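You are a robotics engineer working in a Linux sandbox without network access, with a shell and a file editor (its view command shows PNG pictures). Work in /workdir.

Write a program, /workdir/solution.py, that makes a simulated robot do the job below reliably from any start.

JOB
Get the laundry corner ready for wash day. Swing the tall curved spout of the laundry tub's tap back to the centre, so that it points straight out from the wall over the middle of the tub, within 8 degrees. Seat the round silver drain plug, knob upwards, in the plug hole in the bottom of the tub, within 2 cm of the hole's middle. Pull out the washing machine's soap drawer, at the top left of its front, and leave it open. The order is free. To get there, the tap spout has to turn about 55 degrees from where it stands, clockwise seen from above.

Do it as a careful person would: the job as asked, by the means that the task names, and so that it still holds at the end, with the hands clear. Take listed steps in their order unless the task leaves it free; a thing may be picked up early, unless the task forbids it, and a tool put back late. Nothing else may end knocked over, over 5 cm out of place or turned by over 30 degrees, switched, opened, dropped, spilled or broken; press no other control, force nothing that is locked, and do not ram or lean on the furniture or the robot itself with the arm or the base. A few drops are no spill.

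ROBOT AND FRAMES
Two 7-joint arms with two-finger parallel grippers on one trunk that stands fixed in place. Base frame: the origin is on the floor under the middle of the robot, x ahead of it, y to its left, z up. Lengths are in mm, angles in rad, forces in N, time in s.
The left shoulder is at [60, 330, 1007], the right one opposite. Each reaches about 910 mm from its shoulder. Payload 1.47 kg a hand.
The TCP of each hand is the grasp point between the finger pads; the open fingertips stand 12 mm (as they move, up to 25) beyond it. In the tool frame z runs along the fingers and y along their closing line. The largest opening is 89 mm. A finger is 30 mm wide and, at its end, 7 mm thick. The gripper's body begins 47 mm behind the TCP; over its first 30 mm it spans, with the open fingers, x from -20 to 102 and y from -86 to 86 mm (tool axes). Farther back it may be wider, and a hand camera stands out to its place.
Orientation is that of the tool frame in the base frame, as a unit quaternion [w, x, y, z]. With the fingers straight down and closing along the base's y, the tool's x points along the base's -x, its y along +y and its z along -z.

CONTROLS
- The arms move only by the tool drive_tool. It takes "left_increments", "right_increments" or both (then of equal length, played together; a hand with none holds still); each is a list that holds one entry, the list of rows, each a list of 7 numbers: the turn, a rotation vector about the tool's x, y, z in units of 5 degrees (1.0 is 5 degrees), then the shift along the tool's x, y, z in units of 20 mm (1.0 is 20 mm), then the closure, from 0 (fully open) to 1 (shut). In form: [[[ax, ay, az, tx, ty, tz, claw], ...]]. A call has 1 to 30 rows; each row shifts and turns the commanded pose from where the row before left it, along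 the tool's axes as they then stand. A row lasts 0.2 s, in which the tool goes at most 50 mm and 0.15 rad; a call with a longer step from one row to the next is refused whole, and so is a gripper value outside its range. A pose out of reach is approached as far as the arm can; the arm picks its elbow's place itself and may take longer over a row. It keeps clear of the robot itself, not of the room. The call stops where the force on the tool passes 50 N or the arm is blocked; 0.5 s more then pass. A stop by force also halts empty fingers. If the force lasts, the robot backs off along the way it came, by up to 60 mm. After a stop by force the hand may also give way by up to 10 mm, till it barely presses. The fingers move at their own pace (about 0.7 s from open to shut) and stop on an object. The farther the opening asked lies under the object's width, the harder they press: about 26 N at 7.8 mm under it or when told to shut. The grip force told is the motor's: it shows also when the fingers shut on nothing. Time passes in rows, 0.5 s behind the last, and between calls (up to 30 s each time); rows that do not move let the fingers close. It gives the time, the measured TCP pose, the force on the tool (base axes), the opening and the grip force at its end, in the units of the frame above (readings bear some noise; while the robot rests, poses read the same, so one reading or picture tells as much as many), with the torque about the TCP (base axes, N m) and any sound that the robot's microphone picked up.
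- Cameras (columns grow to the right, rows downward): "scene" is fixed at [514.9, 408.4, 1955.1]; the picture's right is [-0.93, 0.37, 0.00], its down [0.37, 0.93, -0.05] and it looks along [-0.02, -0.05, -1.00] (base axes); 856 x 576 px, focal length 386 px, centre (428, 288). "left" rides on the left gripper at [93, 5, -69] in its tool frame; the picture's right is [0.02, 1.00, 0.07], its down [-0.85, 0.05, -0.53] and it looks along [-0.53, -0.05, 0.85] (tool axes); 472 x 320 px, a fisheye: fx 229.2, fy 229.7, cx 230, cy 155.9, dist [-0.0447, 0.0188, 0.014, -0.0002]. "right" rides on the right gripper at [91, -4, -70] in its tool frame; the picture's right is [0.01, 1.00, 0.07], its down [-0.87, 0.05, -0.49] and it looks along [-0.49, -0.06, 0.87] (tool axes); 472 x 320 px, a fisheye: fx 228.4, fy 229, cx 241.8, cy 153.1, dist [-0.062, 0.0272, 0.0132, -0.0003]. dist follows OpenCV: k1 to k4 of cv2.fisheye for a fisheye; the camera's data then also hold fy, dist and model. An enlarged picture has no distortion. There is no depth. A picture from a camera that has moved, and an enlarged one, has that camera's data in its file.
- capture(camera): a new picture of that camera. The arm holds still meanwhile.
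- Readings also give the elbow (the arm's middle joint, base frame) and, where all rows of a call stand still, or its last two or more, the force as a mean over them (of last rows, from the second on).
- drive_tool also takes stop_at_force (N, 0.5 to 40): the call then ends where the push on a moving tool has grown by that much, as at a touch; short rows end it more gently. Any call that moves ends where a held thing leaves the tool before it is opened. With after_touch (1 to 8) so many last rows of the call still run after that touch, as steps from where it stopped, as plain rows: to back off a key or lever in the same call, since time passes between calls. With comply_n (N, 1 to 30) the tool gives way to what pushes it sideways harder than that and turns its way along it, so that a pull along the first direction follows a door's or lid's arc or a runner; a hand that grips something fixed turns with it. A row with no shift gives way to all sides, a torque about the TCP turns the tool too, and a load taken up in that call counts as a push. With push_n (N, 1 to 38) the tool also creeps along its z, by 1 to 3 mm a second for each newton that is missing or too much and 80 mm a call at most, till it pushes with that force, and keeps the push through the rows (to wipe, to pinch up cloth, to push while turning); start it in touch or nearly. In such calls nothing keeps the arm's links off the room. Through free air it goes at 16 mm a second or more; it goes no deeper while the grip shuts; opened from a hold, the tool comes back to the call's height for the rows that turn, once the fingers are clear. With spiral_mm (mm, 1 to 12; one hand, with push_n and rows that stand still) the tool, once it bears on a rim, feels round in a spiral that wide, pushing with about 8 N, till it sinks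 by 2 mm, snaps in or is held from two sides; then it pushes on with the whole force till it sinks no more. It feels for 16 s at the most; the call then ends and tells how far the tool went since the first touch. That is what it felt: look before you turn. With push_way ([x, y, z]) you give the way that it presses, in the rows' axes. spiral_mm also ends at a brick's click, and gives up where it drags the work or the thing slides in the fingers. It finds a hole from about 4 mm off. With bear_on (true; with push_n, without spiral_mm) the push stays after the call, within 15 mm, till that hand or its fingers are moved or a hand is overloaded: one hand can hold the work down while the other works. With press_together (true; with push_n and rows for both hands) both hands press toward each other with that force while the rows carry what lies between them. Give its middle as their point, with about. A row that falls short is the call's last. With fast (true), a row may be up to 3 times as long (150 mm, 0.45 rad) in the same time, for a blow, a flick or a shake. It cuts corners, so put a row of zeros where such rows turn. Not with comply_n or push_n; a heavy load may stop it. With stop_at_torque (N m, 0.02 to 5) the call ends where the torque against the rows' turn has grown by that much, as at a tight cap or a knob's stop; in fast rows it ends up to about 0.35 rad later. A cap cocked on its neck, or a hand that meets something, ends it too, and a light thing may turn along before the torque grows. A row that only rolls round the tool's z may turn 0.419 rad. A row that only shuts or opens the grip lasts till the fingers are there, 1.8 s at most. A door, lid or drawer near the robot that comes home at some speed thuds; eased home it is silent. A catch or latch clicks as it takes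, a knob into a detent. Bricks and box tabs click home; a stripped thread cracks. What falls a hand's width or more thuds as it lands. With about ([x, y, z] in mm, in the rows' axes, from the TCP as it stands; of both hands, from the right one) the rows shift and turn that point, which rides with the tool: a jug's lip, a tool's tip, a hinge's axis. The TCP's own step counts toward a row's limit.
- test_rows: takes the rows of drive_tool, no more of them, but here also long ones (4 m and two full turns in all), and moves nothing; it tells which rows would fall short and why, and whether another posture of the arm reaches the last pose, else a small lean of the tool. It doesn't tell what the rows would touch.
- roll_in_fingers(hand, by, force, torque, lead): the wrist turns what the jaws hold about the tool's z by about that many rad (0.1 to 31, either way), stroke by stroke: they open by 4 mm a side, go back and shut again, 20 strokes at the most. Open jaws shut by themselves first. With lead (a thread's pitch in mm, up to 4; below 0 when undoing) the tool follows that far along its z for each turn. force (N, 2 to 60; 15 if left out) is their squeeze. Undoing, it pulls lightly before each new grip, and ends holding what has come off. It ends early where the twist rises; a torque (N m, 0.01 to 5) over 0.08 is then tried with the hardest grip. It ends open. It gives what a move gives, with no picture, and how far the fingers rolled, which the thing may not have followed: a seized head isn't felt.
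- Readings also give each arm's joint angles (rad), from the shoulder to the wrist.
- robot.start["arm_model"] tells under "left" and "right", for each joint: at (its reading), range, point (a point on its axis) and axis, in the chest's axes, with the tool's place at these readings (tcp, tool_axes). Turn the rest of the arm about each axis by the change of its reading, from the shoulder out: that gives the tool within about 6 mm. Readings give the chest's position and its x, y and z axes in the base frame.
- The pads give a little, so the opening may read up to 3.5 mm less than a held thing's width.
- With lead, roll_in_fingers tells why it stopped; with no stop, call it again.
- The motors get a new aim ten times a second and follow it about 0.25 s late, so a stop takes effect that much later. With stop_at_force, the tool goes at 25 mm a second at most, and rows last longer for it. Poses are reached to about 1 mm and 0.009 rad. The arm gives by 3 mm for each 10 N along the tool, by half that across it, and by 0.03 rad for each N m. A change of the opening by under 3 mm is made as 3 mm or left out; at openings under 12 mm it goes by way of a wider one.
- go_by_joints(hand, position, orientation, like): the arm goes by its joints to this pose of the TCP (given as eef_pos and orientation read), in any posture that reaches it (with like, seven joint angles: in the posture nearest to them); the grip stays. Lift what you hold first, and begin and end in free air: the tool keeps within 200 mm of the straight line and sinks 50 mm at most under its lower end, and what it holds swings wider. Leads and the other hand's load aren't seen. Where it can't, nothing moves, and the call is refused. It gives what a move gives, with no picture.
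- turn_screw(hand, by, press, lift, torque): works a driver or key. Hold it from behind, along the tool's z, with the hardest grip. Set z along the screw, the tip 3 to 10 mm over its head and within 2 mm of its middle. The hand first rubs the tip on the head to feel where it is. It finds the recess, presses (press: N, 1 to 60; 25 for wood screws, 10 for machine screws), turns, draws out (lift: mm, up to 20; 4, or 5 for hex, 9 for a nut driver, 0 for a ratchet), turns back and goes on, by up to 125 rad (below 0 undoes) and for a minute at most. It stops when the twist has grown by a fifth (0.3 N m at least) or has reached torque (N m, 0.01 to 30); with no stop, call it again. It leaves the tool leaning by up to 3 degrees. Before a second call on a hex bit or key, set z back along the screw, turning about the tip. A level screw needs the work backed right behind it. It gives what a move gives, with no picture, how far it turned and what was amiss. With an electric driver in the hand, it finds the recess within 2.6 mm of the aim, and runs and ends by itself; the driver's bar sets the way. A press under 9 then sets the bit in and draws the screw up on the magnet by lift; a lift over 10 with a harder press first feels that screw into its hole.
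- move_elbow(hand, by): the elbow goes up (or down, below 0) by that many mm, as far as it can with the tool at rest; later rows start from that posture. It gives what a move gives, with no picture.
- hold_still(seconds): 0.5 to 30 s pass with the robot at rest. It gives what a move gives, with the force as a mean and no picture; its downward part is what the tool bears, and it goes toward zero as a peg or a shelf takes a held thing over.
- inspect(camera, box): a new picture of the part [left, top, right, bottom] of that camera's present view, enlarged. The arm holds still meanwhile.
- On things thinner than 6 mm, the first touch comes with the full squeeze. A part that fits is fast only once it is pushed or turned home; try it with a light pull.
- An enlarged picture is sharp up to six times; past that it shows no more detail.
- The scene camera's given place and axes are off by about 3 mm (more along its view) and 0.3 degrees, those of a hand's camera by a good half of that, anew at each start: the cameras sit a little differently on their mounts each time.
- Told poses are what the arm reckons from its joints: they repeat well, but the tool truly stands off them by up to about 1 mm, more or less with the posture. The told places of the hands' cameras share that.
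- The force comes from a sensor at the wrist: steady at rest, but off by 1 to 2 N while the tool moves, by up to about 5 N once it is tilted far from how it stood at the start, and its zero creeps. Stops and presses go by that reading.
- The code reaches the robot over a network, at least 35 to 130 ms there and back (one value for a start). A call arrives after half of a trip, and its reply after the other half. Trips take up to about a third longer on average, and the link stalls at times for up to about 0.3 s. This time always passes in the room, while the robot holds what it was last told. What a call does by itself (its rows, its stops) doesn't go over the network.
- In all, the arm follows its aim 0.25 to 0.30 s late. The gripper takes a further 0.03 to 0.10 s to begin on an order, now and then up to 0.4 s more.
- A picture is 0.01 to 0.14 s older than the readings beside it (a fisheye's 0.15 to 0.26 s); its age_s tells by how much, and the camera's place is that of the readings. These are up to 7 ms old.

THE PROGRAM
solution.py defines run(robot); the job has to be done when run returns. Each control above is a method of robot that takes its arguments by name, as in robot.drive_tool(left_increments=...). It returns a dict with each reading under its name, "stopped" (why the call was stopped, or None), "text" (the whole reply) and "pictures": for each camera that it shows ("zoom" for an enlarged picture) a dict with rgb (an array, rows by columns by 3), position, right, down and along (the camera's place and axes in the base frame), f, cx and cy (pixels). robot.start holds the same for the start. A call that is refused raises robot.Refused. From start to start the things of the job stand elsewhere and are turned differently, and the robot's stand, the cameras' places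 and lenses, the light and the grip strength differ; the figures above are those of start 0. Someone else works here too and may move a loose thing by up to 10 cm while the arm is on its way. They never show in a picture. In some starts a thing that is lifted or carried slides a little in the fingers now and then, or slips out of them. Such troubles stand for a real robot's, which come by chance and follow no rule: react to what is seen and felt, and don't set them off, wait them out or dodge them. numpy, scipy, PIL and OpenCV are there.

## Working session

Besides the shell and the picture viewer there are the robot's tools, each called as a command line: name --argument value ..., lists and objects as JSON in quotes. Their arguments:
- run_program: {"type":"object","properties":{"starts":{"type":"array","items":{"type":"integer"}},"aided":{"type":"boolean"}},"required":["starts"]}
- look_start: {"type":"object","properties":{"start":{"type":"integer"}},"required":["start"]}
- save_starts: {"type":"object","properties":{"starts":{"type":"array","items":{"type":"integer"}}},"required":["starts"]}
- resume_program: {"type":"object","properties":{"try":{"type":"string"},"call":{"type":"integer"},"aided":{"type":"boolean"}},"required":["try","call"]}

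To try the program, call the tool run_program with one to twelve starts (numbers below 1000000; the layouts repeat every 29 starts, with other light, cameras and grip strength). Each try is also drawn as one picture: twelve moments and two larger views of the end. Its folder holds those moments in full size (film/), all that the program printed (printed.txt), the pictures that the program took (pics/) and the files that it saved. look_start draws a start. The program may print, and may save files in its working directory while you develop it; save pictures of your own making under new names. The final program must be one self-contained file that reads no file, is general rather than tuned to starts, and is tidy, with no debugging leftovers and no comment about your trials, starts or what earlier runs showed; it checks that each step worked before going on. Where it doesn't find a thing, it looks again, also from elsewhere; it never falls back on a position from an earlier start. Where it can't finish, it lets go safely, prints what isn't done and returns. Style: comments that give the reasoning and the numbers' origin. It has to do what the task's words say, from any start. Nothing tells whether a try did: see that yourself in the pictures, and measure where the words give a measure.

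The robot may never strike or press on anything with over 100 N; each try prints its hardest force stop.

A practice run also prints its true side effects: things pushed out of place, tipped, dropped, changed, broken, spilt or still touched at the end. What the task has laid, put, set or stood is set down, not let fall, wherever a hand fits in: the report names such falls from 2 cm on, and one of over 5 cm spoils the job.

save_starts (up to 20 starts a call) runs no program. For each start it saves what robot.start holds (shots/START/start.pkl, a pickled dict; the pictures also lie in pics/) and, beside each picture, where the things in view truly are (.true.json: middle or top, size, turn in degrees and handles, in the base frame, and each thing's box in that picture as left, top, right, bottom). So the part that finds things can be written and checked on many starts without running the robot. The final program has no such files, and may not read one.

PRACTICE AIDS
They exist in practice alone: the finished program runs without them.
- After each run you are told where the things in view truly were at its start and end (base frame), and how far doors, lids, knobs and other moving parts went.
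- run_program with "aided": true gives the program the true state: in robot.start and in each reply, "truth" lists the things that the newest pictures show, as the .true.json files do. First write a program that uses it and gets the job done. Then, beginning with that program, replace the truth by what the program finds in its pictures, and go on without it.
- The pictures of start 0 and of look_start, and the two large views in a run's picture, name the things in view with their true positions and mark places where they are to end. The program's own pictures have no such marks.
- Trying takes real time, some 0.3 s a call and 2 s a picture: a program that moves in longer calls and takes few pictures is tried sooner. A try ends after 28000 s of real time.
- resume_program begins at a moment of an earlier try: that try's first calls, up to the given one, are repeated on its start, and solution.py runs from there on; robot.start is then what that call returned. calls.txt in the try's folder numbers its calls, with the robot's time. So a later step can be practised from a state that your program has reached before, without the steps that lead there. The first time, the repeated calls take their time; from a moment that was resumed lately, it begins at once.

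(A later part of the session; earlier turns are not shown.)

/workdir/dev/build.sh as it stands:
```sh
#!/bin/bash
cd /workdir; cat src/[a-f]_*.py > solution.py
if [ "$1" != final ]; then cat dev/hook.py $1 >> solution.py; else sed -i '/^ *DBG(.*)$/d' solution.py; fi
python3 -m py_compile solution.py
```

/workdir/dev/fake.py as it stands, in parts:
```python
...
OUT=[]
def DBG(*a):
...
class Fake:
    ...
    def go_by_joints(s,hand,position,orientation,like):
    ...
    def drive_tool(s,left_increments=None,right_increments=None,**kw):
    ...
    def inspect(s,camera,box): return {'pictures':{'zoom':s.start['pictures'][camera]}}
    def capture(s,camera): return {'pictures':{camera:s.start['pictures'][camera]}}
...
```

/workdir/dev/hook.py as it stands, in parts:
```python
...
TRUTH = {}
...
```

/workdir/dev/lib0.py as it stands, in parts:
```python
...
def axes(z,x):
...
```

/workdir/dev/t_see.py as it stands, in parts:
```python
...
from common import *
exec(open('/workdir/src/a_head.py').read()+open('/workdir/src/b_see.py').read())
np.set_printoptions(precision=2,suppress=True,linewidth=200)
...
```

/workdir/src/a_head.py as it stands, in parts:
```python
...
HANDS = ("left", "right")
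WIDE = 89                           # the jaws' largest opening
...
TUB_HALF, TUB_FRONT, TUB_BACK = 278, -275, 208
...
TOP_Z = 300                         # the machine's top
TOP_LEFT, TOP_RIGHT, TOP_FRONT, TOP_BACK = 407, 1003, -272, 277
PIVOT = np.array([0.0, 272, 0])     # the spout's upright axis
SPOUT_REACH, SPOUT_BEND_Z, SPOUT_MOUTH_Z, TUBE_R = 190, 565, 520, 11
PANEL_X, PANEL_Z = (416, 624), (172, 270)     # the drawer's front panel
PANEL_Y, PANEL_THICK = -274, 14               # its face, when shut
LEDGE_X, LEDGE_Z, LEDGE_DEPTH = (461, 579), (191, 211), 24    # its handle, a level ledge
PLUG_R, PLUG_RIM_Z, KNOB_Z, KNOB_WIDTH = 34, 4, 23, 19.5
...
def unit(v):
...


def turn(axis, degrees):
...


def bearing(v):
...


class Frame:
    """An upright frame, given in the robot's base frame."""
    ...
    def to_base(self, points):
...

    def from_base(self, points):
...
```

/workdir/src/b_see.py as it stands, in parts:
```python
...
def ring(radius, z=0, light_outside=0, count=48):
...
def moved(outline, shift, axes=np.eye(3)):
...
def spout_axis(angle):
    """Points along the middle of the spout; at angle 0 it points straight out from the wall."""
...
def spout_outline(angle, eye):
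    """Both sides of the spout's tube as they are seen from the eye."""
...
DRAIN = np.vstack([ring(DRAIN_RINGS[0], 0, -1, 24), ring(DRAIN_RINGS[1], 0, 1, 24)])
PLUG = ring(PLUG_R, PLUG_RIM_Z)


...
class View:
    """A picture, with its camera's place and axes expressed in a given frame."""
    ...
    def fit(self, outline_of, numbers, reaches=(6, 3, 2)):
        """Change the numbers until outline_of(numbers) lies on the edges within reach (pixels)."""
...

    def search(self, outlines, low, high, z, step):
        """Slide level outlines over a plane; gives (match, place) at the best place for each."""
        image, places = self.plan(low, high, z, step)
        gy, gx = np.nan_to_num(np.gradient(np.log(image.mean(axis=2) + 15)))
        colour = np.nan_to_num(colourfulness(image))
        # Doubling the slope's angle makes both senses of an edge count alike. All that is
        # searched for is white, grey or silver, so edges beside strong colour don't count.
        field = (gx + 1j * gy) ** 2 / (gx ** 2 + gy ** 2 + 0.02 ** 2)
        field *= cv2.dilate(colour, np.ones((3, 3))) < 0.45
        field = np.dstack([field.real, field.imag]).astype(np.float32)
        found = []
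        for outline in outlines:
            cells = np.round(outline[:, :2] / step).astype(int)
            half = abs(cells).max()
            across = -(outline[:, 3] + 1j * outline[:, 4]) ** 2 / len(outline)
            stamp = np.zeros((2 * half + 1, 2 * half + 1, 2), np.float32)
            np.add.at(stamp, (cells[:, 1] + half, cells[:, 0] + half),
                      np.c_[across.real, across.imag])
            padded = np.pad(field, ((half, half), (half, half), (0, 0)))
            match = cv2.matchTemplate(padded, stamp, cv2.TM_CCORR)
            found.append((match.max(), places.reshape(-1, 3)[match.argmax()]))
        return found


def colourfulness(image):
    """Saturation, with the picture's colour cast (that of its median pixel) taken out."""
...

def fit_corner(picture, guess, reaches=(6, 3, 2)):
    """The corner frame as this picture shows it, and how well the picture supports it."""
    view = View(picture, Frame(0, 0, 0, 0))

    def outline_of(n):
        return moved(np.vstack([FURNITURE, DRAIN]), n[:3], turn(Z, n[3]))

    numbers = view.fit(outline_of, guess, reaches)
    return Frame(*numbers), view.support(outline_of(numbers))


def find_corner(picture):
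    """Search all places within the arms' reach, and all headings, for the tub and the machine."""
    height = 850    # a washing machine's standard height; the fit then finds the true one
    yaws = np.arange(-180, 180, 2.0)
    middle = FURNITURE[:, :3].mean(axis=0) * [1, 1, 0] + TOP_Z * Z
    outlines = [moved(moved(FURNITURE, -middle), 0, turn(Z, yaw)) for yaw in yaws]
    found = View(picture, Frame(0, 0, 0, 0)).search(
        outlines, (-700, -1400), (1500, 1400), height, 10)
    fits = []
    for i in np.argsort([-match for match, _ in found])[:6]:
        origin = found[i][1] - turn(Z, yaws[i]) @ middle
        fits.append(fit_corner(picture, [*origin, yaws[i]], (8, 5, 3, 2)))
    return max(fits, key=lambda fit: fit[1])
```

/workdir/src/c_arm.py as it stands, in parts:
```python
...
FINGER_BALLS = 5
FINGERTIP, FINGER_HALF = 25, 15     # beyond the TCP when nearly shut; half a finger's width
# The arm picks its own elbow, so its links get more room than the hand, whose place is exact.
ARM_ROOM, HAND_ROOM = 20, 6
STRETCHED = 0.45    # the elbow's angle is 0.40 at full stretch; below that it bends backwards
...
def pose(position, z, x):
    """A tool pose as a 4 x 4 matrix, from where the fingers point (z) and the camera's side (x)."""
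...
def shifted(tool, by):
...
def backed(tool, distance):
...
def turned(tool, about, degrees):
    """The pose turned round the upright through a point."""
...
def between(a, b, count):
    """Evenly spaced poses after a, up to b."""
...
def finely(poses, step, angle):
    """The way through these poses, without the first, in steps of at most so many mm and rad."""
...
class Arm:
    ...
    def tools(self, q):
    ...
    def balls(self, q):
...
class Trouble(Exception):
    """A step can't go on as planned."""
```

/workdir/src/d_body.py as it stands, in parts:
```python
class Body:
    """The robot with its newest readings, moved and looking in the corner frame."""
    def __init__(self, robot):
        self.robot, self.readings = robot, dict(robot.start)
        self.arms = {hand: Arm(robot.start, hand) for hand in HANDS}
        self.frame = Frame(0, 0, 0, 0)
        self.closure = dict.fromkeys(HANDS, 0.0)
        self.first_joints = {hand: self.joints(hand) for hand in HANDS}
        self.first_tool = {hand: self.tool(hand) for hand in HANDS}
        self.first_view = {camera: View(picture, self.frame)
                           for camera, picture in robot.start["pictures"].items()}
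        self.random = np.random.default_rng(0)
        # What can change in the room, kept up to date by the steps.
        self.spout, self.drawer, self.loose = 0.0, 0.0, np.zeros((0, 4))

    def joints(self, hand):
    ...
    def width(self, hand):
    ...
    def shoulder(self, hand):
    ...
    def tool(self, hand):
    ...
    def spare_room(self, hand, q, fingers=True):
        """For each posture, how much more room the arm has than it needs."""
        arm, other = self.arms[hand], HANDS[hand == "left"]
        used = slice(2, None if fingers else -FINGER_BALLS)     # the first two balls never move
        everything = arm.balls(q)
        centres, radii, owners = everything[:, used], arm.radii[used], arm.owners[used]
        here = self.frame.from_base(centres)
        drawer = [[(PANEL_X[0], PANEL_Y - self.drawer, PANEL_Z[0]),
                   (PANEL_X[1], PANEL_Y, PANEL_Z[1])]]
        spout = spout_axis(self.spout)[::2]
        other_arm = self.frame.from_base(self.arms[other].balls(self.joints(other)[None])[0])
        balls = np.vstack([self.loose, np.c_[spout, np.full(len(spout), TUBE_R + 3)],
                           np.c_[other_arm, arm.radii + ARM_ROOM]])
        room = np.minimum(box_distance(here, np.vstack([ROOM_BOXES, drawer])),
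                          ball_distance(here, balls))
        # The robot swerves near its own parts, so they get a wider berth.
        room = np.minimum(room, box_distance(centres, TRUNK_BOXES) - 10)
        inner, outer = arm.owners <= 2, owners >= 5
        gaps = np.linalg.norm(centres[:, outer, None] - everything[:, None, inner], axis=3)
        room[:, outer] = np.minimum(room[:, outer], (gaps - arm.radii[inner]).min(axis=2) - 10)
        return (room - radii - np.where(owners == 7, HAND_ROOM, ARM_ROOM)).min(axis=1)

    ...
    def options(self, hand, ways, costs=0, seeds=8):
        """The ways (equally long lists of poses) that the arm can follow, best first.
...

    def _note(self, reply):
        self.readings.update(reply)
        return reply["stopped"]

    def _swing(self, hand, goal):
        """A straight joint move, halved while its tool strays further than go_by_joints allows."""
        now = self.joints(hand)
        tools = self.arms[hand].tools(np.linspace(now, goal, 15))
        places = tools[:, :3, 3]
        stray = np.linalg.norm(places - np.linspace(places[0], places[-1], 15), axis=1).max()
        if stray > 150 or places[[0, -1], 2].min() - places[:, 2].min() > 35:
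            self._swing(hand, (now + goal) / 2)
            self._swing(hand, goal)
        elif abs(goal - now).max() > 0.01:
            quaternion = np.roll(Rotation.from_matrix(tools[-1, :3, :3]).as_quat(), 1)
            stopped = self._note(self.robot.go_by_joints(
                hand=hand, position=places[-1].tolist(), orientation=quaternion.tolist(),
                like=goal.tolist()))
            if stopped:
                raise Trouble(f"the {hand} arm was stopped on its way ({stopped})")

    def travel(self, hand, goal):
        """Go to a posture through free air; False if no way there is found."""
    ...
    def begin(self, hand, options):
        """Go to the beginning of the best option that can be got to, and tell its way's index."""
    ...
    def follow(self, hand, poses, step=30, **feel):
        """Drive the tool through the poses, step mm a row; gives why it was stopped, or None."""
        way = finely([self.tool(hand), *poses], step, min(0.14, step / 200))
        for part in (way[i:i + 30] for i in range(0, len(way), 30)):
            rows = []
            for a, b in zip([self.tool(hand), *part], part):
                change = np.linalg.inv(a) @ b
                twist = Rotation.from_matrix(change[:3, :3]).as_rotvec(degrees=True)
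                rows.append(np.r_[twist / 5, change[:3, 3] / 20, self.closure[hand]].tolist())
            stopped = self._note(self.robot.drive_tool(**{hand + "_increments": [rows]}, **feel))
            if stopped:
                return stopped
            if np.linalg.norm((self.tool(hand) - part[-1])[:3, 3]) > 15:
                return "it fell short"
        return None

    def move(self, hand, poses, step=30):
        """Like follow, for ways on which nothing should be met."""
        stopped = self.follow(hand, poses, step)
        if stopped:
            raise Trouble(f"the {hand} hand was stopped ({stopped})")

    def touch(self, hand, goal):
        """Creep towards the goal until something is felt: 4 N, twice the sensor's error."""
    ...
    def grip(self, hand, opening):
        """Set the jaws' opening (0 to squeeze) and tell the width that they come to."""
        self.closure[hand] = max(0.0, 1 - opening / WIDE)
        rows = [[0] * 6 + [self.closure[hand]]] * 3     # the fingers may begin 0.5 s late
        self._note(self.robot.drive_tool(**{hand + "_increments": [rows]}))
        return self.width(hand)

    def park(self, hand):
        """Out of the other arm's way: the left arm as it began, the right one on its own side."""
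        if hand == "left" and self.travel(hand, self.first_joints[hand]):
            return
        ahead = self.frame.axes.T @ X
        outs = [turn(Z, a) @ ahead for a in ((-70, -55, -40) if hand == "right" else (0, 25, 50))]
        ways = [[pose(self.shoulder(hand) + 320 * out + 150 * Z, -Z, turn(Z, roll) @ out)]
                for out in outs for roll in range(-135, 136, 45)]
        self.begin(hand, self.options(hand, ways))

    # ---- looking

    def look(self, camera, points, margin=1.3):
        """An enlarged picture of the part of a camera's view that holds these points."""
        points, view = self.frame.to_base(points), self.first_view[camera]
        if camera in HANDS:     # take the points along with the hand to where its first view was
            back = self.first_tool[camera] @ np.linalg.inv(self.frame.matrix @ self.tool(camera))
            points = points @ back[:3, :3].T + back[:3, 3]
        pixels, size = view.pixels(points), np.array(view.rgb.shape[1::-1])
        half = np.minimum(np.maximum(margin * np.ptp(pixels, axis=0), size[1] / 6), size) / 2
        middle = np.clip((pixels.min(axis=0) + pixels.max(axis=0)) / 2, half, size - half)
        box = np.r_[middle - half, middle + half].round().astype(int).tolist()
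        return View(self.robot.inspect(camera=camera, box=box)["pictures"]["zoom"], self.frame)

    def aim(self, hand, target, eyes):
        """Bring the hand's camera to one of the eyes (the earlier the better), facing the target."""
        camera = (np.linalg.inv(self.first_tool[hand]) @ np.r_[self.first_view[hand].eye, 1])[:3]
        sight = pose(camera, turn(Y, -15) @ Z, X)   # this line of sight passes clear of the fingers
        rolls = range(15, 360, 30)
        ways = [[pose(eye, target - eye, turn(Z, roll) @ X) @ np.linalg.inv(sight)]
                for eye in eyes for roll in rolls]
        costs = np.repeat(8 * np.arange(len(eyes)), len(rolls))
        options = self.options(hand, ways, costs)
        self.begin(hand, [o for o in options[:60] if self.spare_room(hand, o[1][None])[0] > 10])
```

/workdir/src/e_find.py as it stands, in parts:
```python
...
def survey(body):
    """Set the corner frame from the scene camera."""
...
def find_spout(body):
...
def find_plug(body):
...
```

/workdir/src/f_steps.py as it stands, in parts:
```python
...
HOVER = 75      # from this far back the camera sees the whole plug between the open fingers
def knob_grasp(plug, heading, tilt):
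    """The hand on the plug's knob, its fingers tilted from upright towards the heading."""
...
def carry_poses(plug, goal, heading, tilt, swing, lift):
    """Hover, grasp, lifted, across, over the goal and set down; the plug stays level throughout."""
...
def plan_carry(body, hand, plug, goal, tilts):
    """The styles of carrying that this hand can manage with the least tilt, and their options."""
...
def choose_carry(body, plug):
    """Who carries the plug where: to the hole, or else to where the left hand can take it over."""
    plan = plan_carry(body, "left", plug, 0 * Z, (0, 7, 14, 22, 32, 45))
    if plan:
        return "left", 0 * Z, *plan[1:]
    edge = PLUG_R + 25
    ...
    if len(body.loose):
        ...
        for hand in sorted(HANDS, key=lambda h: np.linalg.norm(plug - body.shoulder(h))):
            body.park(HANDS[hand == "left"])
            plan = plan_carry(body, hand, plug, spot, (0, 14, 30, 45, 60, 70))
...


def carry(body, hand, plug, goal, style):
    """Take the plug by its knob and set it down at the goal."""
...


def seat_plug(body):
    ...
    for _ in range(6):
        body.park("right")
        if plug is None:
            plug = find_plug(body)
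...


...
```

View /workdir/dev/m.png

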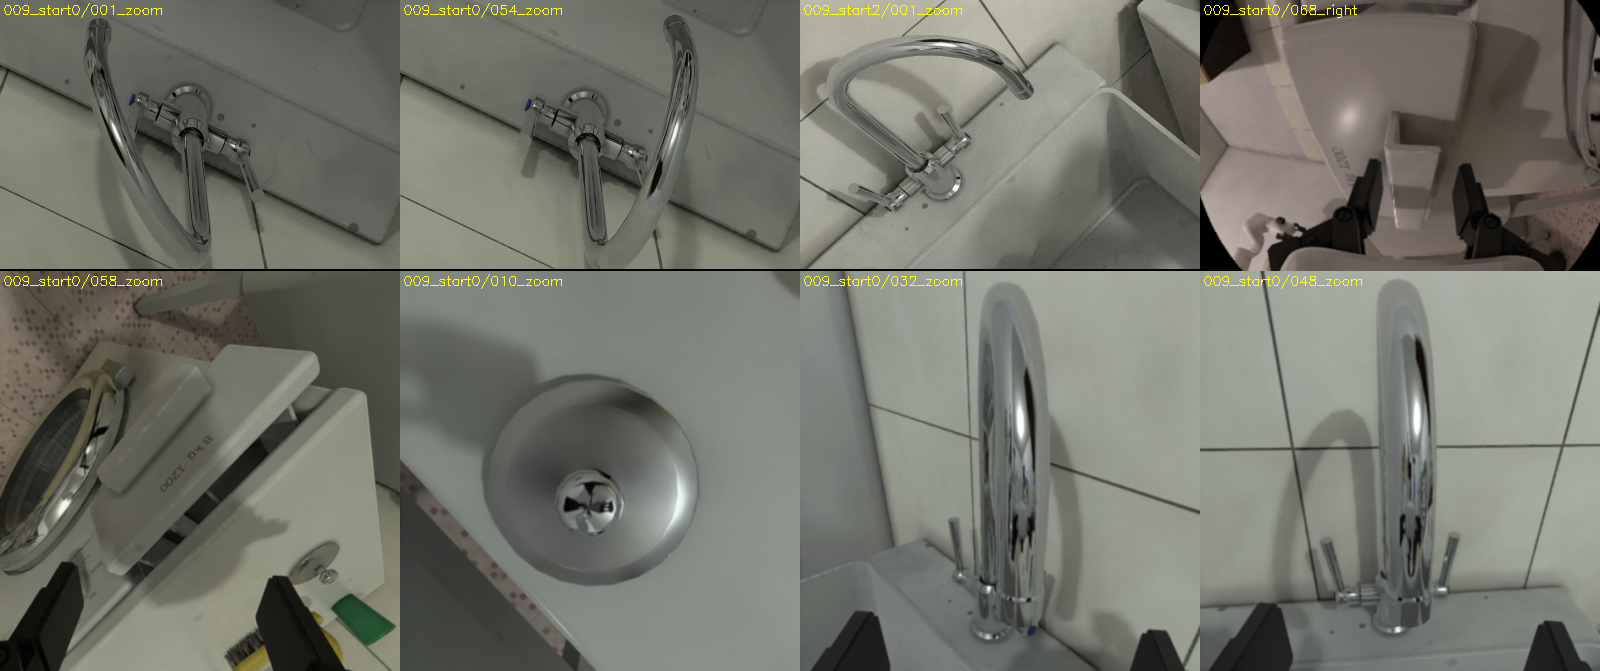

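```bash
cd /workdir && python3 - <<'E'
s=open('src/d_body.py').read()
s=s.replace('''        self.first_view = {camera''','''        self.commanded = dict(self.first_tool)      # base frame; rows count from these poses
        self.first_view = {camera''')
s=s.replace('''    def _note(self, reply):
        self.readings.update(reply)
        return reply["stopped"]
''','''    def _note(self, hand, reply, commanded):
        """Take in a move's reply; after a stop the robot counts rows from the measured pose."""
        self.readings.update(reply)
        if reply["stopped"] or "now the measured" in reply["text"]:
            commanded = self.frame.matrix @ self.tool(hand)
        self.commanded[hand] = commanded
        return reply["stopped"]
''')
s=s.replace('''            stopped = self._note(self.robot.go_by_joints(
                hand=hand, position=places[-1].tolist(), orientation=quaternion.tolist(),
                like=goal.tolist()))
''','''            reply = self.robot.go_by_joints(hand=hand, position=places[-1].tolist(),
                                            orientation=quaternion.tolist(), like=goal.tolist())
            stopped = self._note(hand, reply, tools[-1])
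''')
a=s.index("        way = finely([self.tool(hand), *poses]"); b=s.index("    def move(self")
s=s[:a]+'''        way = finely([self.commanded[hand], *(self.frame.matrix @ poses)], step,
                     min(0.14, step / 200))
        for part in (way[i:i + 30] for i in range(0, len(way), 30)):
            rows = []
            for a, b in zip([self.commanded[hand], *part], part):
                change = np.linalg.inv(a) @ b
                twist = Rotation.from_matrix(change[:3, :3]).as_rotvec(degrees=True)
                rows.append(np.r_[twist / 5, change[:3, 3] / 20, self.closure[hand]].tolist())
            reply = self.robot.drive_tool(**{hand + "_increments": [rows]}, **feel)
            if self._note(hand, reply, part[-1]):
                return reply["stopped"]
            if np.linalg.norm(reply[hand + "_eef_pos"] - part[-1][:3, 3]) > 25:
                return "it fell short"
        return None

'''+s[b:]
s=s.replace('''        self._note(self.robot.drive_tool(**{hand + "_increments": [rows]}))
''','''        reply = self.robot.drive_tool(**{hand + "_increments": [rows]})
        self._note(hand, reply, self.commanded[hand])
''')
open('src/d_body.py','w').write(s)
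s=open('src/a_head.py').read()
s=s.replace("(191, 211), 24","(193, 217), 24")
open('src/a_head.py','w').write(s)
E
cat > dev/exp1.py <<'E'
def _run(robot):
    body = Body(robot); survey(body); find_spout(body)
    h=np.array(TRUTH['laundry tub plug hole']['top']); body.frame=Frame(*h,bearing(np.array(TRUTH['tap spout']['pivot'])-h)-90)
    def tp():
        robot.capture(camera='right'); p=body.frame.from_base(np.array(TRUTH['plug']['centre'])); p[2]=300; return p
    plug=find_plug(body); H='right'; hd=213
    g=knob_grasp(plug,hd,0); body.begin(H,body.options(H,[[backed(g,HOVER),g]]))
    plug=tp(); g=knob_grasp(plug,hd,0)
    z=lambda: (round(body.tool(H)[2,3]-300,1), body.readings[H+'_wrist_force'][2])
    body.grip(H,0); body.move(H,[shifted(g,[0,-70,40]),shifted(g,[0,-70,5])]); print('top',body.touch(H,shifted(g,[0,-70,-30])),z())
    body.move(H,[shifted(g,[0,-70,40]),shifted(g,30*Z)]); print('knob',bool(body.touch(H,shifted(g,-10*Z))),z())
    body.move(H,[shifted(g,30*Z)]); body.grip(H,26); print('disc',bool(body.touch(H,shifted(g,-25*Z))),z())
    body.move(H,[shifted(g,30*Z)]); body.grip(H,45)
    for dz in (0,-2,2,5,0):
        plug=tp(); g=shifted(knob_grasp(plug,hd,0),dz*Z)
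        body.move(H,[shifted(g,30*Z),g],15); w=body.grip(H,0); a=z()
        st=body.follow(H,[shifted(g,15*Z)],15); body.look(H,moved(ring(60),plug+15*Z)[:,:3])
        print(dz,'w',w,a,st,body.width(H),z(),TRUTH['plug']['foot_top_z'],TRUTH['plug']['tilt'])
        body.touch(H,g); body.grip(H,45); body.move(H,[shifted(g,30*Z)])
E
dev/build.sh dev/exp1.py
```

```text
(no output)
```

run_program --starts '[2]' --aided true

```text
start 2: the program ran to its end; ended at 66 s after 54 calls; force stops 0; side effects: none; picture: runs/010_start2/film.png
truly, at the start (base frame, mm): tap spout middle [981.0, 222.0, 1124.0], turned to 55.0 degrees (shut 0.0, open 60.0); plug middle [690.0, -284.0, 857.0], turned 86.0 degrees; laundry tub plug hole top [752.0, 280.0, 544.0], turned -89.0 degrees; washing machine soap drawer middle [573.0, -249.0, 763.0], slid to 0.0 (shut 0.0, open 200.0)
truly, at the end (base frame, mm): tap spout middle [981.0, 222.0, 1124.0], turned to 55.0 degrees (shut 0.0, open 60.0); plug middle [688.0, -288.0, 857.0], turned 88.0 degrees; laundry tub plug hole top [752.0, 280.0, 544.0], turned -89.0 degrees; washing machine soap drawer middle [573.0, -249.0, 763.0], slid to 0.0 (shut 0.0, open 200.0); scrubbing brush middle [782.0, -369.0, 885.0], turned -94.0 degrees; detergent cup middle [952.0, -212.0, 879.0], turned -58.0 degrees; washing machine program dial middle [486.0, -432.0, 770.0], turned to 0.0 degrees (shut 0.0, open 315.0)
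truly, parts that move: tap spout turns from 0 (shut) to 60 (open) degrees: 55 at the start, 55 to 55 on the way, 55 at the end; washing machine soap drawer slides from 0 (shut) to 200 (open) mm: 0 at the start, 0 to 0 on the way, 0 at the end; washing machine program dial turns from 0 (shut) to 315 (open) degrees: 0 at the start, 0 to 0 on the way, 0 at the end; washing machine power button slides from 0 (shut) to 2 (open) mm: -0 at the start, -0 to -0 on the way, -0 at the end; washing machine start button slides from 0 (shut) to 2 (open) mm: -0 at the start, -0 to -0 on the way, -0 at the end
top stopped in row 10 (right hand): the force on the tool changed by as much as was asked; the commanded pose now lies on the row's line, as far along as the tool got (np.float64(23.2), 0.6)
knob True (np.float64(50.4), 0.6)
disc True (np.float64(31.0), 2.6)
0 w 19.9 (np.float64(36.9), 0.1) None 19.9 (np.float64(51.9), -0.5) [858.0, 885.0] 0
-2 w 19.9 (np.float64(35.5), 0.2) None 19.9 (np.float64(50.6), -0.6) [858.0, 886.0] 0
2 w 19.9 (np.float64(39.1), 0.0) None 19.9 (np.float64(54.9), -0.5) [859.0, 887.0] 0
5 w 19.9 (np.float64(42.5), 0.4) None 19.9 (np.float64(57.8), -0.6) [859.0, 886.0] 0
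0 w 19.9 (np.float64(38.3), 0.2) None 19.9 (np.float64(53.1), -0.5) [858.0, 886.0] 0
```

```bash
cd /workdir && python3 - <<'E'
s=open('src/b_see.py').read()
s=s.replace('''    def search(self, outlines, low, high, z, step):
        """Slide level outlines over a plane; gives (match, place) at the best place for each."""''','''    def search(self, outlines, low, high, z, step, count):
        """Slide level outlines over a plane; gives the best matches as (outline's index, place)."""''')
s=s.replace('''        for outline in outlines:
            cells''','''        for index, outline in enumerate(outlines):
            cells''')
s=s.replace('''            found.append((match.max(), places.reshape(-1, 3)[match.argmax()]))
        return found
''','''            peaks = match == cv2.dilate(match, np.ones((9, 9)))
            values, spots = match[peaks], places[peaks]
            found += [(values[i], index, spots[i]) for i in np.argsort(-values)[:count]]
        return [entry[1:] for entry in sorted(found, key=lambda entry: -entry[0])[:count]]
''')
a=s.index("    found = View(picture, Frame(0, 0, 0, 0)).search(")
s=s[:a]+'''    view = View(picture, Frame(0, 0, 0, 0))
    fits = [fit_corner(picture, [*(place - turn(Z, yaws[i]) @ middle), yaws[i]])
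            for i, place in view.search(outlines, (-700, -1400), (1500, 1400), height, 10, 6)]
    return max(fits, key=lambda fit: fit[1])


def best_of(view, outline_of, values, least):
    """The value whose outline the picture supports best, or None if that is less than least."""
    support = np.array([view.support(outline_of(value)) for value in values])
    DBG("best", values[support.argmax()], support.max(), support[abs(values - values[support.argmax()]) > 6].max())
    return values[support.argmax()] if support.max() >= least else None


def plug_in(view, low, high, floor):
    """Where the plug stands, knob upwards, on this part of a level surface; None if nowhere."""
    middle = np.r_[np.add(low, high) / 2, floor]
    close = np.linalg.norm(view.eye - middle) < 260     # only then does its size tell its height
    found, best = None, 0.4
    for _, place in view.search([PLUG], low, high, floor + PLUG_RIM_Z, 1 if close else 1.5, 5):
        place = place - PLUG_RIM_Z * Z
        free = np.array([1, 1, close])
        place = place + free * view.fit(lambda n: moved(PLUG, place + free * n), 0 * Z, (4, 2))
        disc, knob = view.support(moved(PLUG, place)), view.support(moved(KNOB, place))
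        # The drain is round and shiny too, but a plug hides the black ring where it covers it.
        covered = DRAIN[np.linalg.norm(DRAIN[:, :3] - place * [1, 1, 0], axis=1) < PLUG_R - 2]
        bare = len(covered) > 8 and view.support(covered, 0.06) > 0.4
        DBG("  plug?", place, disc, knob, len(covered) and view.support(covered, 0.06)) if disc > 0.3 else (0)
        if disc > best and knob > 0.15 and abs(place[2] - floor) < 12 and not bare:
            found, best = place, disc
    return found


'''
s=s.replace("def fit_corner(picture, guess, reaches=(6, 3, 2)):","def fit_corner(picture, guess):").replace("view.fit(outline_of, guess, reaches)","view.fit(outline_of, guess, (8, 5, 3, 2))")
s=s.replace("PLUG = ring(PLUG_R, PLUG_RIM_Z)\n","PLUG, KNOB = ring(PLUG_R, PLUG_RIM_Z), ring(KNOB_WIDTH / 2, KNOB_Z)\n")
open('src/b_see.py','w').write(s)

s=open('src/c_arm.py').read()
s=s.replace("FINGERTIP, FINGER_HALF = 25, 15","FINGERTIP, FINGER_HALF = 24, 15").replace("ARM_ROOM, HAND_ROOM = 20, 6","ARM_ROOM, HAND_ROOM = 15, 6")
open('src/c_arm.py','w').write(s)

s=open('src/d_body.py').read()
a=s.index("    def _note("); b=s.index("    def _swing")
s=s[:a]+'''    def _note(self, hand, reply, way):
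        """Take in the reply to a move along a way, and keep track of the commanded pose."""
        self.readings.update(reply)
        self.parked.discard(hand)
        measured, self.commanded[hand] = self.frame.matrix @ self.tool(hand), way[-1]
        if "on the row's line" in reply["text"]:
            self.commanded[hand] = min(finely(way, 0.3, 0.01),
                                       key=lambda p: np.linalg.norm((p - measured)[:3, 3]))
        elif reply["stopped"] or "now the measured" in reply["text"]:
            self.commanded[hand] = measured
        return reply["stopped"]

'''+s[b:]
s=s.replace("self._note(hand, reply, tools[-1])","self._note(hand, reply, tools)").replace("self._note(hand, reply, part[-1])","self._note(hand, reply, [self.commanded[hand], *part])").replace("self._note(hand, reply, self.commanded[hand])","self._note(hand, reply, [self.commanded[hand]])")
s=s.replace("        self.frame = Frame(0, 0, 0, 0)\n        self.closure = dict.fromkeys(HANDS, 0.0)\n","        self.frame = self.scene_frame = Frame(0, 0, 0, 0)\n        self.closure, self.parked = dict.fromkeys(HANDS, 0.0), {\"left\"}\n")
a=s.index("    def park("); b=s.index("    # ---- looking")
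s=s[:a]+'''    def park(self, hand):
        """Out of the other arm's way: the left arm as it began, the right one on its own side."""
        if hand in self.parked:
            return
        if hand == "right" or not self.travel(hand, self.first_joints[hand]):
            ahead = self.frame.axes.T @ X
            sides = (-70, -55, -40) if hand == "right" else (0, 25, 50)
            ways = [[pose(self.shoulder(hand) + 320 * turn(Z, side) @ ahead + 150 * Z, -Z,
                          turn(Z, side + roll) @ ahead)]
                    for side in sides for roll in range(-135, 136, 45)]
            self.begin(hand, self.options(hand, ways))
        self.parked.add(hand)

'''+s[b:]
s=s.replace('''        return View(self.robot.inspect(camera=camera, box=box)["pictures"]["zoom"], self.frame)
''','''        # The scene camera's own error drops out in the frame that was fitted to its picture.
        return View(self.robot.inspect(camera=camera, box=box)["pictures"]["zoom"],
                    self.frame if camera in HANDS else self.scene_frame)
''').replace("def look(self, camera, points, margin=1.3):","def look(self, camera, points):").replace("margin * np.ptp","1.05 * np.ptp")
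a=s.index("    def aim(")
s=s[:a]+'''    def aim(self, hand, target, eye):
        """Bring the hand's camera to the eye, facing the target; False if it can't get there."""
        camera = (np.linalg.inv(self.first_tool[hand]) @ np.r_[self.first_view[hand].eye, 1])[:3]
        sight = pose(camera, turn(Y, -15) @ Z, X)   # this line of sight passes clear of the fingers
        ways = [[pose(eye, target - eye, turn(Z, roll) @ X) @ np.linalg.inv(sight)]
                for roll in range(15, 360, 30)]
        self.park(other(hand))
        postures = [q for _, q, _ in self.options(hand, ways) if self.spare_room(hand, q[None]) > 10]
        return any(self.travel(hand, q) for q in postures[:3])

    def views(self, points, stations):
        """Pictures of the points from one station (camera, eye) after another, as they are asked for."""
        for camera, eye in stations:
            if camera == "scene" or self.aim(camera, points.mean(axis=0), np.array(eye, float)):
                yield self.look(camera, points)


'''
s=s.replace('arm, other = self.arms[hand], HANDS[hand == "left"]','arm, idle = self.arms[hand], other(hand)').replace("self.arms[other].balls(self.joints(other)[None])","self.arms[idle].balls(self.joints(idle)[None])")
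s='''def other(hand):
    return "right" if hand == "left" else "left"


'''+s
open('src/d_body.py','w').write(s)
E
cat > src/e_find.py <<'E'
# ---------------------------------------------------------------- finding the things

SCENE = ("scene", None)
# Where the plug can lie: the surface's corners and height, and hand-camera stations over it.
SURFACES = [((TOP_LEFT - 20, TOP_FRONT - 20), (TOP_RIGHT + 20, TOP_BACK + 20), TOP_Z,
             [("right", (700, -250, 700)), ("left", (480, -150, 700))]),
            ((-TUB_HALF, TUB_FRONT), (TUB_HALF, TUB_BACK), 0,
             [("left", (0, -100, 480)), ("left", (100, -200, 560))])]


def block(low, high):
    return np.array(list(itertools.product(*zip(low, high))), float)


def survey(body):
    """Set the corner frame: roughly from afar, then on the plug hole as seen from close by."""
    # Until the walls are known the arms stay put, so "elsewhere" is the other cameras.
    fresh = (body.robot.capture(camera=c)["pictures"][c] for c in ("scene", *HANDS))
    for picture in itertools.chain([body.first_view["scene"].picture], fresh):
        frame, support = find_corner(picture)
        DBG("corner", frame.numbers, support)
        if support > 0.4:       # the arms may hide half of the outline
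            break
    else:
        raise Trouble("the tub and the washing machine are not to be seen")
    body.frame = body.scene_frame = frame
    find_spout(body)
    stations = [("left", eye) for eye in ((0, -30, 300), (0, -100, 380), (60, -160, 480))]
    for view in body.views(block((-65, -65, 0), (65, 65, 0)), stations):
        (_, place), = view.search([DRAIN], (-70, -70), (70, 70), 0, 1.5, 1)
        place = view.fit(lambda n: moved(DRAIN, n), place)
        DBG("drain", body.frame.to_base(place), view.support(moved(DRAIN, place)))
        if view.support(moved(DRAIN, place)) > 0.6 and np.linalg.norm(place) < 35:
            body.frame = Frame(*frame.to_base(place), frame.numbers[3])
            return
    raise Trouble("the plug hole is not to be seen")


def find_spout(body):
    angles = np.arange(-75, 75, 0.25)
    sweep = np.vstack([spout_axis(angle) for angle in angles[::40]])
    for view in body.views(sweep, [SCENE, ("left", (0, -220, 720)), ("left", (150, -250, 650))]):
        angle = best_of(view, lambda a: spout_outline(a, view.eye), angles, 0.25)
        if angle is not None:
            body.spout = angle
            return angle
    raise Trouble("the spout is not to be seen")


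def find_drawer(body):
    x, y, z = np.mean(LEDGE_X), PANEL_Y - max(body.drawer, 20), LEDGE_Z[1]
    stations = [(hand, (x, y - out, z + up)) for hand in ("right", "left")
                for out, up in ((130, 200), (90, 260), (60, 340))]
    for view in body.views(block((x - 120, y - 70, z - 30), (x + 120, PANEL_Y, z + 70)), stations):
        opening = best_of(view, drawer_outline, np.arange(-12, 215, 0.5), 0.25)
        if opening is not None:
            body.drawer = opening
            return opening
    raise Trouble("the drawer is not to be seen")


def note_loose_things(body, view):
    """The coloured things on the machine's top, as balls piled up to a cup's height (85 mm)."""
    image, places = view.plan((TOP_LEFT + 15, TOP_FRONT + 15), (TOP_RIGHT - 15, TOP_BACK - 15),
                              TOP_Z + 40, 15)
    things = places[np.nan_to_num(colourfulness(image)) > 0.45]
    body.loose = np.vstack([np.c_[things + up * Z, np.full(len(things), 18)] for up in (-5, 28)])


def find_plug(body):
    """Look on the machine and in the tub: with the scene camera, then with the hands'."""
    for hand in HANDS:
        body.park(hand)
    for by_hand in (False, True):
        for low, high, floor, stations in SURFACES:
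            area = block((*low, floor), (*high, floor))
            for view in body.views(area, stations if by_hand else [SCENE]):
                if floor == TOP_Z:
                    note_loose_things(body, view)
                plug = plug_in(view, low, high, floor)
                if plug is not None:
                    return plug
    raise Trouble("no upright plug is to be seen on the machine or in the tub")


def plug_close_up(body, hand, near):
    """Where the plug under the hand is now; None if it isn't within 25 mm of where it should be."""
    reach = PLUG_R + 25
    view = body.look(hand, moved(ring(reach), near)[:, :3])
    return plug_in(view, near[:2] - reach, near[:2] + reach, near[2])


E
python3 - <<'E'
s=open('/workdir/src/f_steps.py').read()
a=s.index("def carry(body")
s='''# ---------------------------------------------------------------- holding

def take_hold(body, hand, thickness, name):
    """Squeeze, and check by the width that it is this thing, give or take a slanting grip."""
    if not 0.5 * thickness < body.grip(hand, 0) < 1.6 * thickness:
        raise Trouble(f"the fingers missed the {name}")


def haul(body, hand, poses):
    """Move what is held along its guide at 50 mm a second, and make up for the arm's give."""
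    body.move(hand, poses, 10)
    last = poses[-1] @ np.linalg.inv(poses[-2])
    stride = (poses[-1] - poses[-2])[:3, 3]
    lag = (poses[-1] - body.tool(hand))[:3, 3] @ unit(stride)
    if lag > 3:
        onward = finely([poses[-1], last @ poses[-1]], 1, 1)
        body.move(hand, [onward[min(int(lag), len(onward)) - 1]], 10)


def let_go(body, hand, retreat):
    """Open by half, which is enough to come free and touches nothing beside; then back off."""
    body.grip(hand, WIDE / 2 + 5)
    body.move(hand, retreat, 20)
    body.grip(hand, WIDE)


'''+s[:a]+'''def pick_up(body, hand, plug, style):
    """From the hover: take the knob and tell where the plug stood, or None if it has moved off."""
    hover = body.tool(hand)
    for height in (20, 0):      # at 20 mm the fingertips are still above the knob
        seen = plug_close_up(body, hand, plug)
        if seen is None or np.linalg.norm(seen - plug) > 20:
            let_go(body, hand, [hover])
            return None
        plug = seen
        grasp = knob_grasp(plug, *style[:2])
        body.closure[hand] = 0.3
        body.move(hand, [shifted(grasp, 20 * Z)], 20)
        if height == 0 and body.touch(hand, grasp):
            body.move(hand, [shifted(body.tool(hand), 5 * Z)])    # shutting, the tips come down 3 mm
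    take_hold(body, hand, KNOB_WIDTH, "plug's knob")
    return plug


def set_down(body, hand, down):
    """Lower the plug by feel, so that it stands before the fingers open."""
    body.move(hand, [shifted(down, 12 * Z)])
    body.touch(hand, shifted(down, -15 * Z))
    DBG("set", (body.tool(hand) - down)[:3, 3])
    let_go(body, hand, [backed(down, HOVER)])


def carry(body, hand, plug, goal, style):
    _, grasp, lifted, across, over, down = carry_poses(plug, goal, *style)
    stopped = body.follow(hand, [lifted], 15) or body.follow(hand, [across, over], 45)
    if body.width(hand) < KNOB_WIDTH / 3:
        raise Trouble("the plug slipped out of the fingers")
    if stopped:
        # Still holding it: put it on the surface below, or else back where it came from.
        here = body.tool(hand)
        if here[0, 3] < TUB_HALF - 100:
            set_down(body, hand, shifted(here, (down - here)[2, 3] * Z))
        else:
            body.move(hand, [lifted])
            set_down(body, hand, grasp)
        raise Trouble(f"the hand with the plug was stopped ({stopped})")
    set_down(body, hand, down)


def seat_plug(body):
    plug = find_plug(body)
    for _ in range(6):
        # Within 8 mm the disc lies wholly inside the drain's chrome ring.
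        if np.linalg.norm(plug[:2]) < 8:
            return
        hand, goal, styles, options = choose_carry(body, plug)
        style = styles[body.begin(hand, options)]
        DBG("carry", hand, goal, np.round(style), options[0][2])
        plug = pick_up(body, hand, plug, style)
        if plug is not None:
            carry(body, hand, plug, goal, style)
            plug = plug_close_up(body, hand, goal)
        if plug is None:
            plug = find_plug(body)
    raise Trouble("the plug doesn't come to lie in its hole")


# ---------------------------------------------------------------- the spout

def spout_way(start, end, skew, pitch, camera):
    """Approach, grasp, swing and retreat; the hand holds the upright piece over the mouth."""
    out = turn(Z, start) @ -Y
    tube = PIVOT + SPOUT_REACH * out + (SPOUT_BEND_Z - FINGER_HALF - 2) * Z
    z = np.cos(np.radians(pitch)) * turn(Z, skew) @ -out - np.sin(np.radians(pitch)) * Z
    grasp = pose(tube - 8 * z, z, camera * Z)
    arc = [turned(grasp, PIVOT, angle - start) for angle in np.linspace(start, end, 9)]
    return [backed(grasp, 60), backed(grasp, 30), *arc, backed(arc[-1], 30), backed(arc[-1], 60)]


def plan_swing(body):
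    """Go to the spout, for the whole swing or else for as much of it as one grip allows."""
    styles = list(itertools.product(range(-80, 41, 10), (-15, 0, 15, 30), (1, -1)))
    costs = [abs(skew) / 10 + abs(pitch) / 2 - 3 * camera for skew, pitch, camera in styles]
    for hand in HANDS:
        body.park(other(hand))
        for end in body.spout * np.array([0, 0.35, 0.6, 0.8]):
            ways = [spout_way(body.spout, end, *style) for style in styles]
            angle, body.spout = body.spout, 180     # it moves with the hand, so it isn't in its way
            options = body.options(hand, ways, costs)
            body.spout = angle
            if options:
                DBG("spout style", hand, end, styles[options[0][0]], options[0][2])
                return hand, ways[body.begin(hand, options)], end
    raise Trouble("no hand can get at the spout")


def centre_spout(body):
    for _ in range(6):
        body.park("left")
        if abs(find_spout(body)) < 3.5:     # leaves over half of the 8 degrees for the camera's error
            return
        hand, way, end = plan_swing(body)
        body.touch(hand, way[2])
        take_hold(body, hand, 2 * TUBE_R, "spout")
        haul(body, hand, way[3:-2])
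        body.spout = end
        let_go(body, hand, way[-2:])
    raise Trouble("the spout doesn't stay in the centre")


# ---------------------------------------------------------------- the drawer

PULLED_OUT = 190    # nearly the 200 mm of the drawer's runners, without tugging at their stop
FINGER_GAP = 62     # from this opening on a finger fits between the panel and the machine's top


def ledge_way(start, end, skew, pitch, camera):
    """Approach, grasp, pull and retreat; the hand pinches the ledge from above and below."""
    level = turn(Z, skew) @ Y
    z = turn(Z, skew) @ turn(X, -pitch) @ Y
    # The fingers' nearest corner keeps 3 mm off the panel; a slanting hand takes the near end.
    gap = 3 + FINGER_HALF * abs(level[0]) - 20 * z[2] * level[1]
    tip = np.array([np.mean(LEDGE_X) - 35 * level[0], PANEL_Y - start - gap, np.mean(LEDGE_Z)])
    grasp = pose(tip - FINGERTIP * z + 12 * z[2] * Z, z, camera * np.cross(Z, z))
    pulled = shifted(grasp, (start - end) * Y)
    return [backed(grasp, 50), grasp, *between(grasp, pulled, 6), backed(pulled, 40)]


def panel_way(start, end, tilt, lean, camera):
    """The same for a hand that takes the panel's top edge from above, once that stands out."""
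    z = turn(X, lean) @ turn(Y, tilt) @ -Z
    # 40 mm left of the middle lies the tray's widest compartment, which takes the inner finger.
    tip = np.array([np.mean(PANEL_X) - 40, PANEL_Y - start + PANEL_THICK / 2, PANEL_Z[1] - 16])
    grasp = pose(tip - FINGERTIP * z, z, camera * X)
    pulled = shifted(grasp, (start - end) * Y)
    return [shifted(grasp, 60 * Z), grasp, *between(grasp, pulled, 6), shifted(pulled, 60 * Z)]


def plan_pull(body):
    """Go to the drawer. Where the trunk leaves no room for the whole pull by the handle, the
    handle is pulled until the panel can be taken from above."""
    by_ledge = ledge_way, np.ptp(LEDGE_Z), range(-75, 76, 15)
    plans = [(*by_ledge, [0], PULLED_OUT)]
    if body.drawer > FINGER_GAP:
        plans.insert(0, (panel_way, PANEL_THICK, (0, -20, 20), [0], PULLED_OUT))
    else:
        plans += [(*by_ledge, pitches, FINGER_GAP + more)
                  for pitches in ([0], [12, 24]) for more in (25, 10)]
    for way_of, thickness, skews, pitches, end in plans:
        styles = list(itertools.product(skews, pitches, (1, -1)))
        ways = [way_of(body.drawer, end, *style) for style in styles]
        for hand in ("right", "left"):
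            if hand == "right" or body.options(hand, ways, 0, 20):
                body.park(other(hand))
                costs = [abs(skew) / 3 + pitch for skew, pitch, _ in styles]
                options = body.options(hand, ways, costs, 40)
                if options:
                    DBG("drawer style", hand, way_of.__name__[:5], end, styles[options[0][0]], options[0][2])
                    return hand, ways[body.begin(hand, options)], thickness, end
    raise Trouble("no hand can get at the drawer")


def open_drawer(body):
    for _ in range(5):
        if find_drawer(body) > PULLED_OUT - 15:
            return
        hand, way, thickness, end = plan_pull(body)
        body.grip(hand, thickness + 28)
        body.touch(hand, way[1])
        take_hold(body, hand, thickness, "drawer")
        body.drawer = end
        haul(body, hand, way[2:-1])
        let_go(body, hand, way[-1:])
    raise Trouble("the drawer doesn't stay out")


# ---------------------------------------------------------------- the job

def come_free(body):
    """Open any hand that is at work, where it stands, and draw it back."""
    for hand in HANDS:
        if body.closure[hand] > 0:
            here = body.tool(hand)
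            body.follow(hand, [here])       # takes the strain out of the arm
            body.grip(hand, WIDE / 2)
            body.follow(hand, [backed(here, 50)], 10, stop_at_force=15)
            body.grip(hand, WIDE)


def attempt(body, step, tries):
    """Do a step, beginning it anew after trouble; gives the last trouble, or None once it's done."""
    for _ in range(tries):
        try:
            return step(body)
        except (Trouble, body.robot.Refused) as trouble:
            reason = str(trouble)
            print(f"{step.__name__}: {reason}")
            come_free(body)
    return reason


def clear_hands(body):
    for hand in HANDS:
        body.park(hand)


def run(robot):
    body = Body(robot)
    if attempt(body, survey, 2):
        print("Not done: the spout, the plug and the drawer.")
        return
    # The plug goes in while the spout is still out of the arm's way. Each step begins with a
    # look and does nothing if all is well, so the repeats at the end are the final check.
    steps = (seat_plug, centre_spout, open_drawer, seat_plug, centre_spout, clear_hands)
    troubles = {step.__name__: attempt(body, step, 4) for step in steps}
    undone = [f"{name} ({reason})" for name, reason in troubles.items() if reason]
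    print("Not done: " + "; ".join(undone) if undone else "Done.")
'''
s=s.replace('''    plan = plan_carry(body, "left", plug, 0 * Z,''','''    body.park("right")
    plan = plan_carry(body, "left", plug, 0 * Z,''').replace('body.park(HANDS[hand == "left"])','body.park(other(hand))')
open('/workdir/src/f_steps.py','w').write(s)
E
cat > dev/fake_stubs.py <<'E'
def survey(b):
    b.frame=b.scene_frame=FK.F; b.spout=FK.spout
    next(b.views(block((-65, -65, 0), (65, 65, 0)),[("left", eye) for eye in ((0, -30, 300), (0, -100, 380), (60, -160, 480))]))
def best_of(view,o,values,least): return FK.drawer if o is drawer_outline else FK.spout
def plug_in(view,low,high,floor): return FK.plug.copy() if (FK.plug[:2]>low).all() and (FK.plug[:2]<high).all() else None
_print=print
def print(*a,**k): _print(*a,**k) if k else (OUT.append(a[0]) if a[0]!='Done.' else 0)
E
dev/build.sh; export OMP_NUM_THREADS=1; (python3 dev/fake.py 0 > dev/f0.txt 2>&1 & python3 dev/fake.py 1 > dev/f1.txt 2>&1; wait); cat dev/f0.txt dev/f1.txt | sort -n | sed 's/left/L/g; s/right/R/g; s/\[0 0 0\] //; s/ledge//; s/,//g; s/  */ /g' | awk '$2<-60 || $2>-30 || /FAIL/ || /466/ || / -[0-9]+(\||$)/ || $1==12'; cat dev/f?.txt | grep -c ok
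```

```text
1 -50 ok 3s 21 24 L [22 45 17 45] -18|L 0 (-30 15 1) 34|R 190 (15 0 -1) 42
2 -89 ok 7s 24 25 R [ 466 -213 300] [213 0 12 45] 14|L [22 7 3 45] 24|L 0 (-60 15 1) 20|R 87 (-75 0 -1) -4|R panel 190 (0 0 -1) 23
3 -4 ok 10s 27 26 L [ 54 7 -10 45] 24|L 0 (10 15 1) 38|open_drawer: no hand can get at the drawer|L 72 (0 12 -1) 34|R ledge 190 (-15 0 -1) 30
4 -49 ok 7s 22 24 R [ 466 -213 300] [ 65 30 -14 45] 29|L [112 0 16 45] 31|L 0 (0 0 1) 39|R 190 (30 0 1) 14
5 -89 ok 4s 20 23 L [16 22 5 45] 31|L 0 (-40 0 -1) 26|R 87 (-75 0 -1) -4|R panel 190 (0 0 -1) 20
12 -39 ok 7s 35 48 L [74 0 10 45] 29|L 0 (30 0 1) 37|R 87 (60 0 1) -6|R panel 190 (20 0 1) 14
16 -92 ok 7s 25 24 R [ 466 -213 300] [213 0 8 45] 25|L [20 14 1 45] 14|L 0 (-60 15 1) 12|R 87 (-75 0 -1) -4|R panel 190 (0 0 -1) 21
37 -86 ok 7s 25 35 R [ 466 -213 300] [77 14 3 45] 29|L [18 14 3 45] 32|L 0 (-40 0 1) 29|R 87 (60 0 1) -0|R panel 190 (0 0 1) 17
41 -84 ok 8s 25 30 R [ 466 -213 300] [171 0 -4 45] 32|L [45 7 3 45] 14|L 0 (-60 15 1) 24|R 190 (75 0 1) -16
76 -87 ok 8s 26 30 R [ 466 -213 300] [178 0 -16 45] 33|L [ 0 14 2 45] 31|L 0 (-40 0 1) 25|R 87 (-75 0 -1) -4|R panel 190 (0 0 -1) 25
104 -52 ok 4s 26 33 L [29 45 21 45] -17|L 0 (10 0 1) 39|R 190 (30 0 1) 13
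44
```

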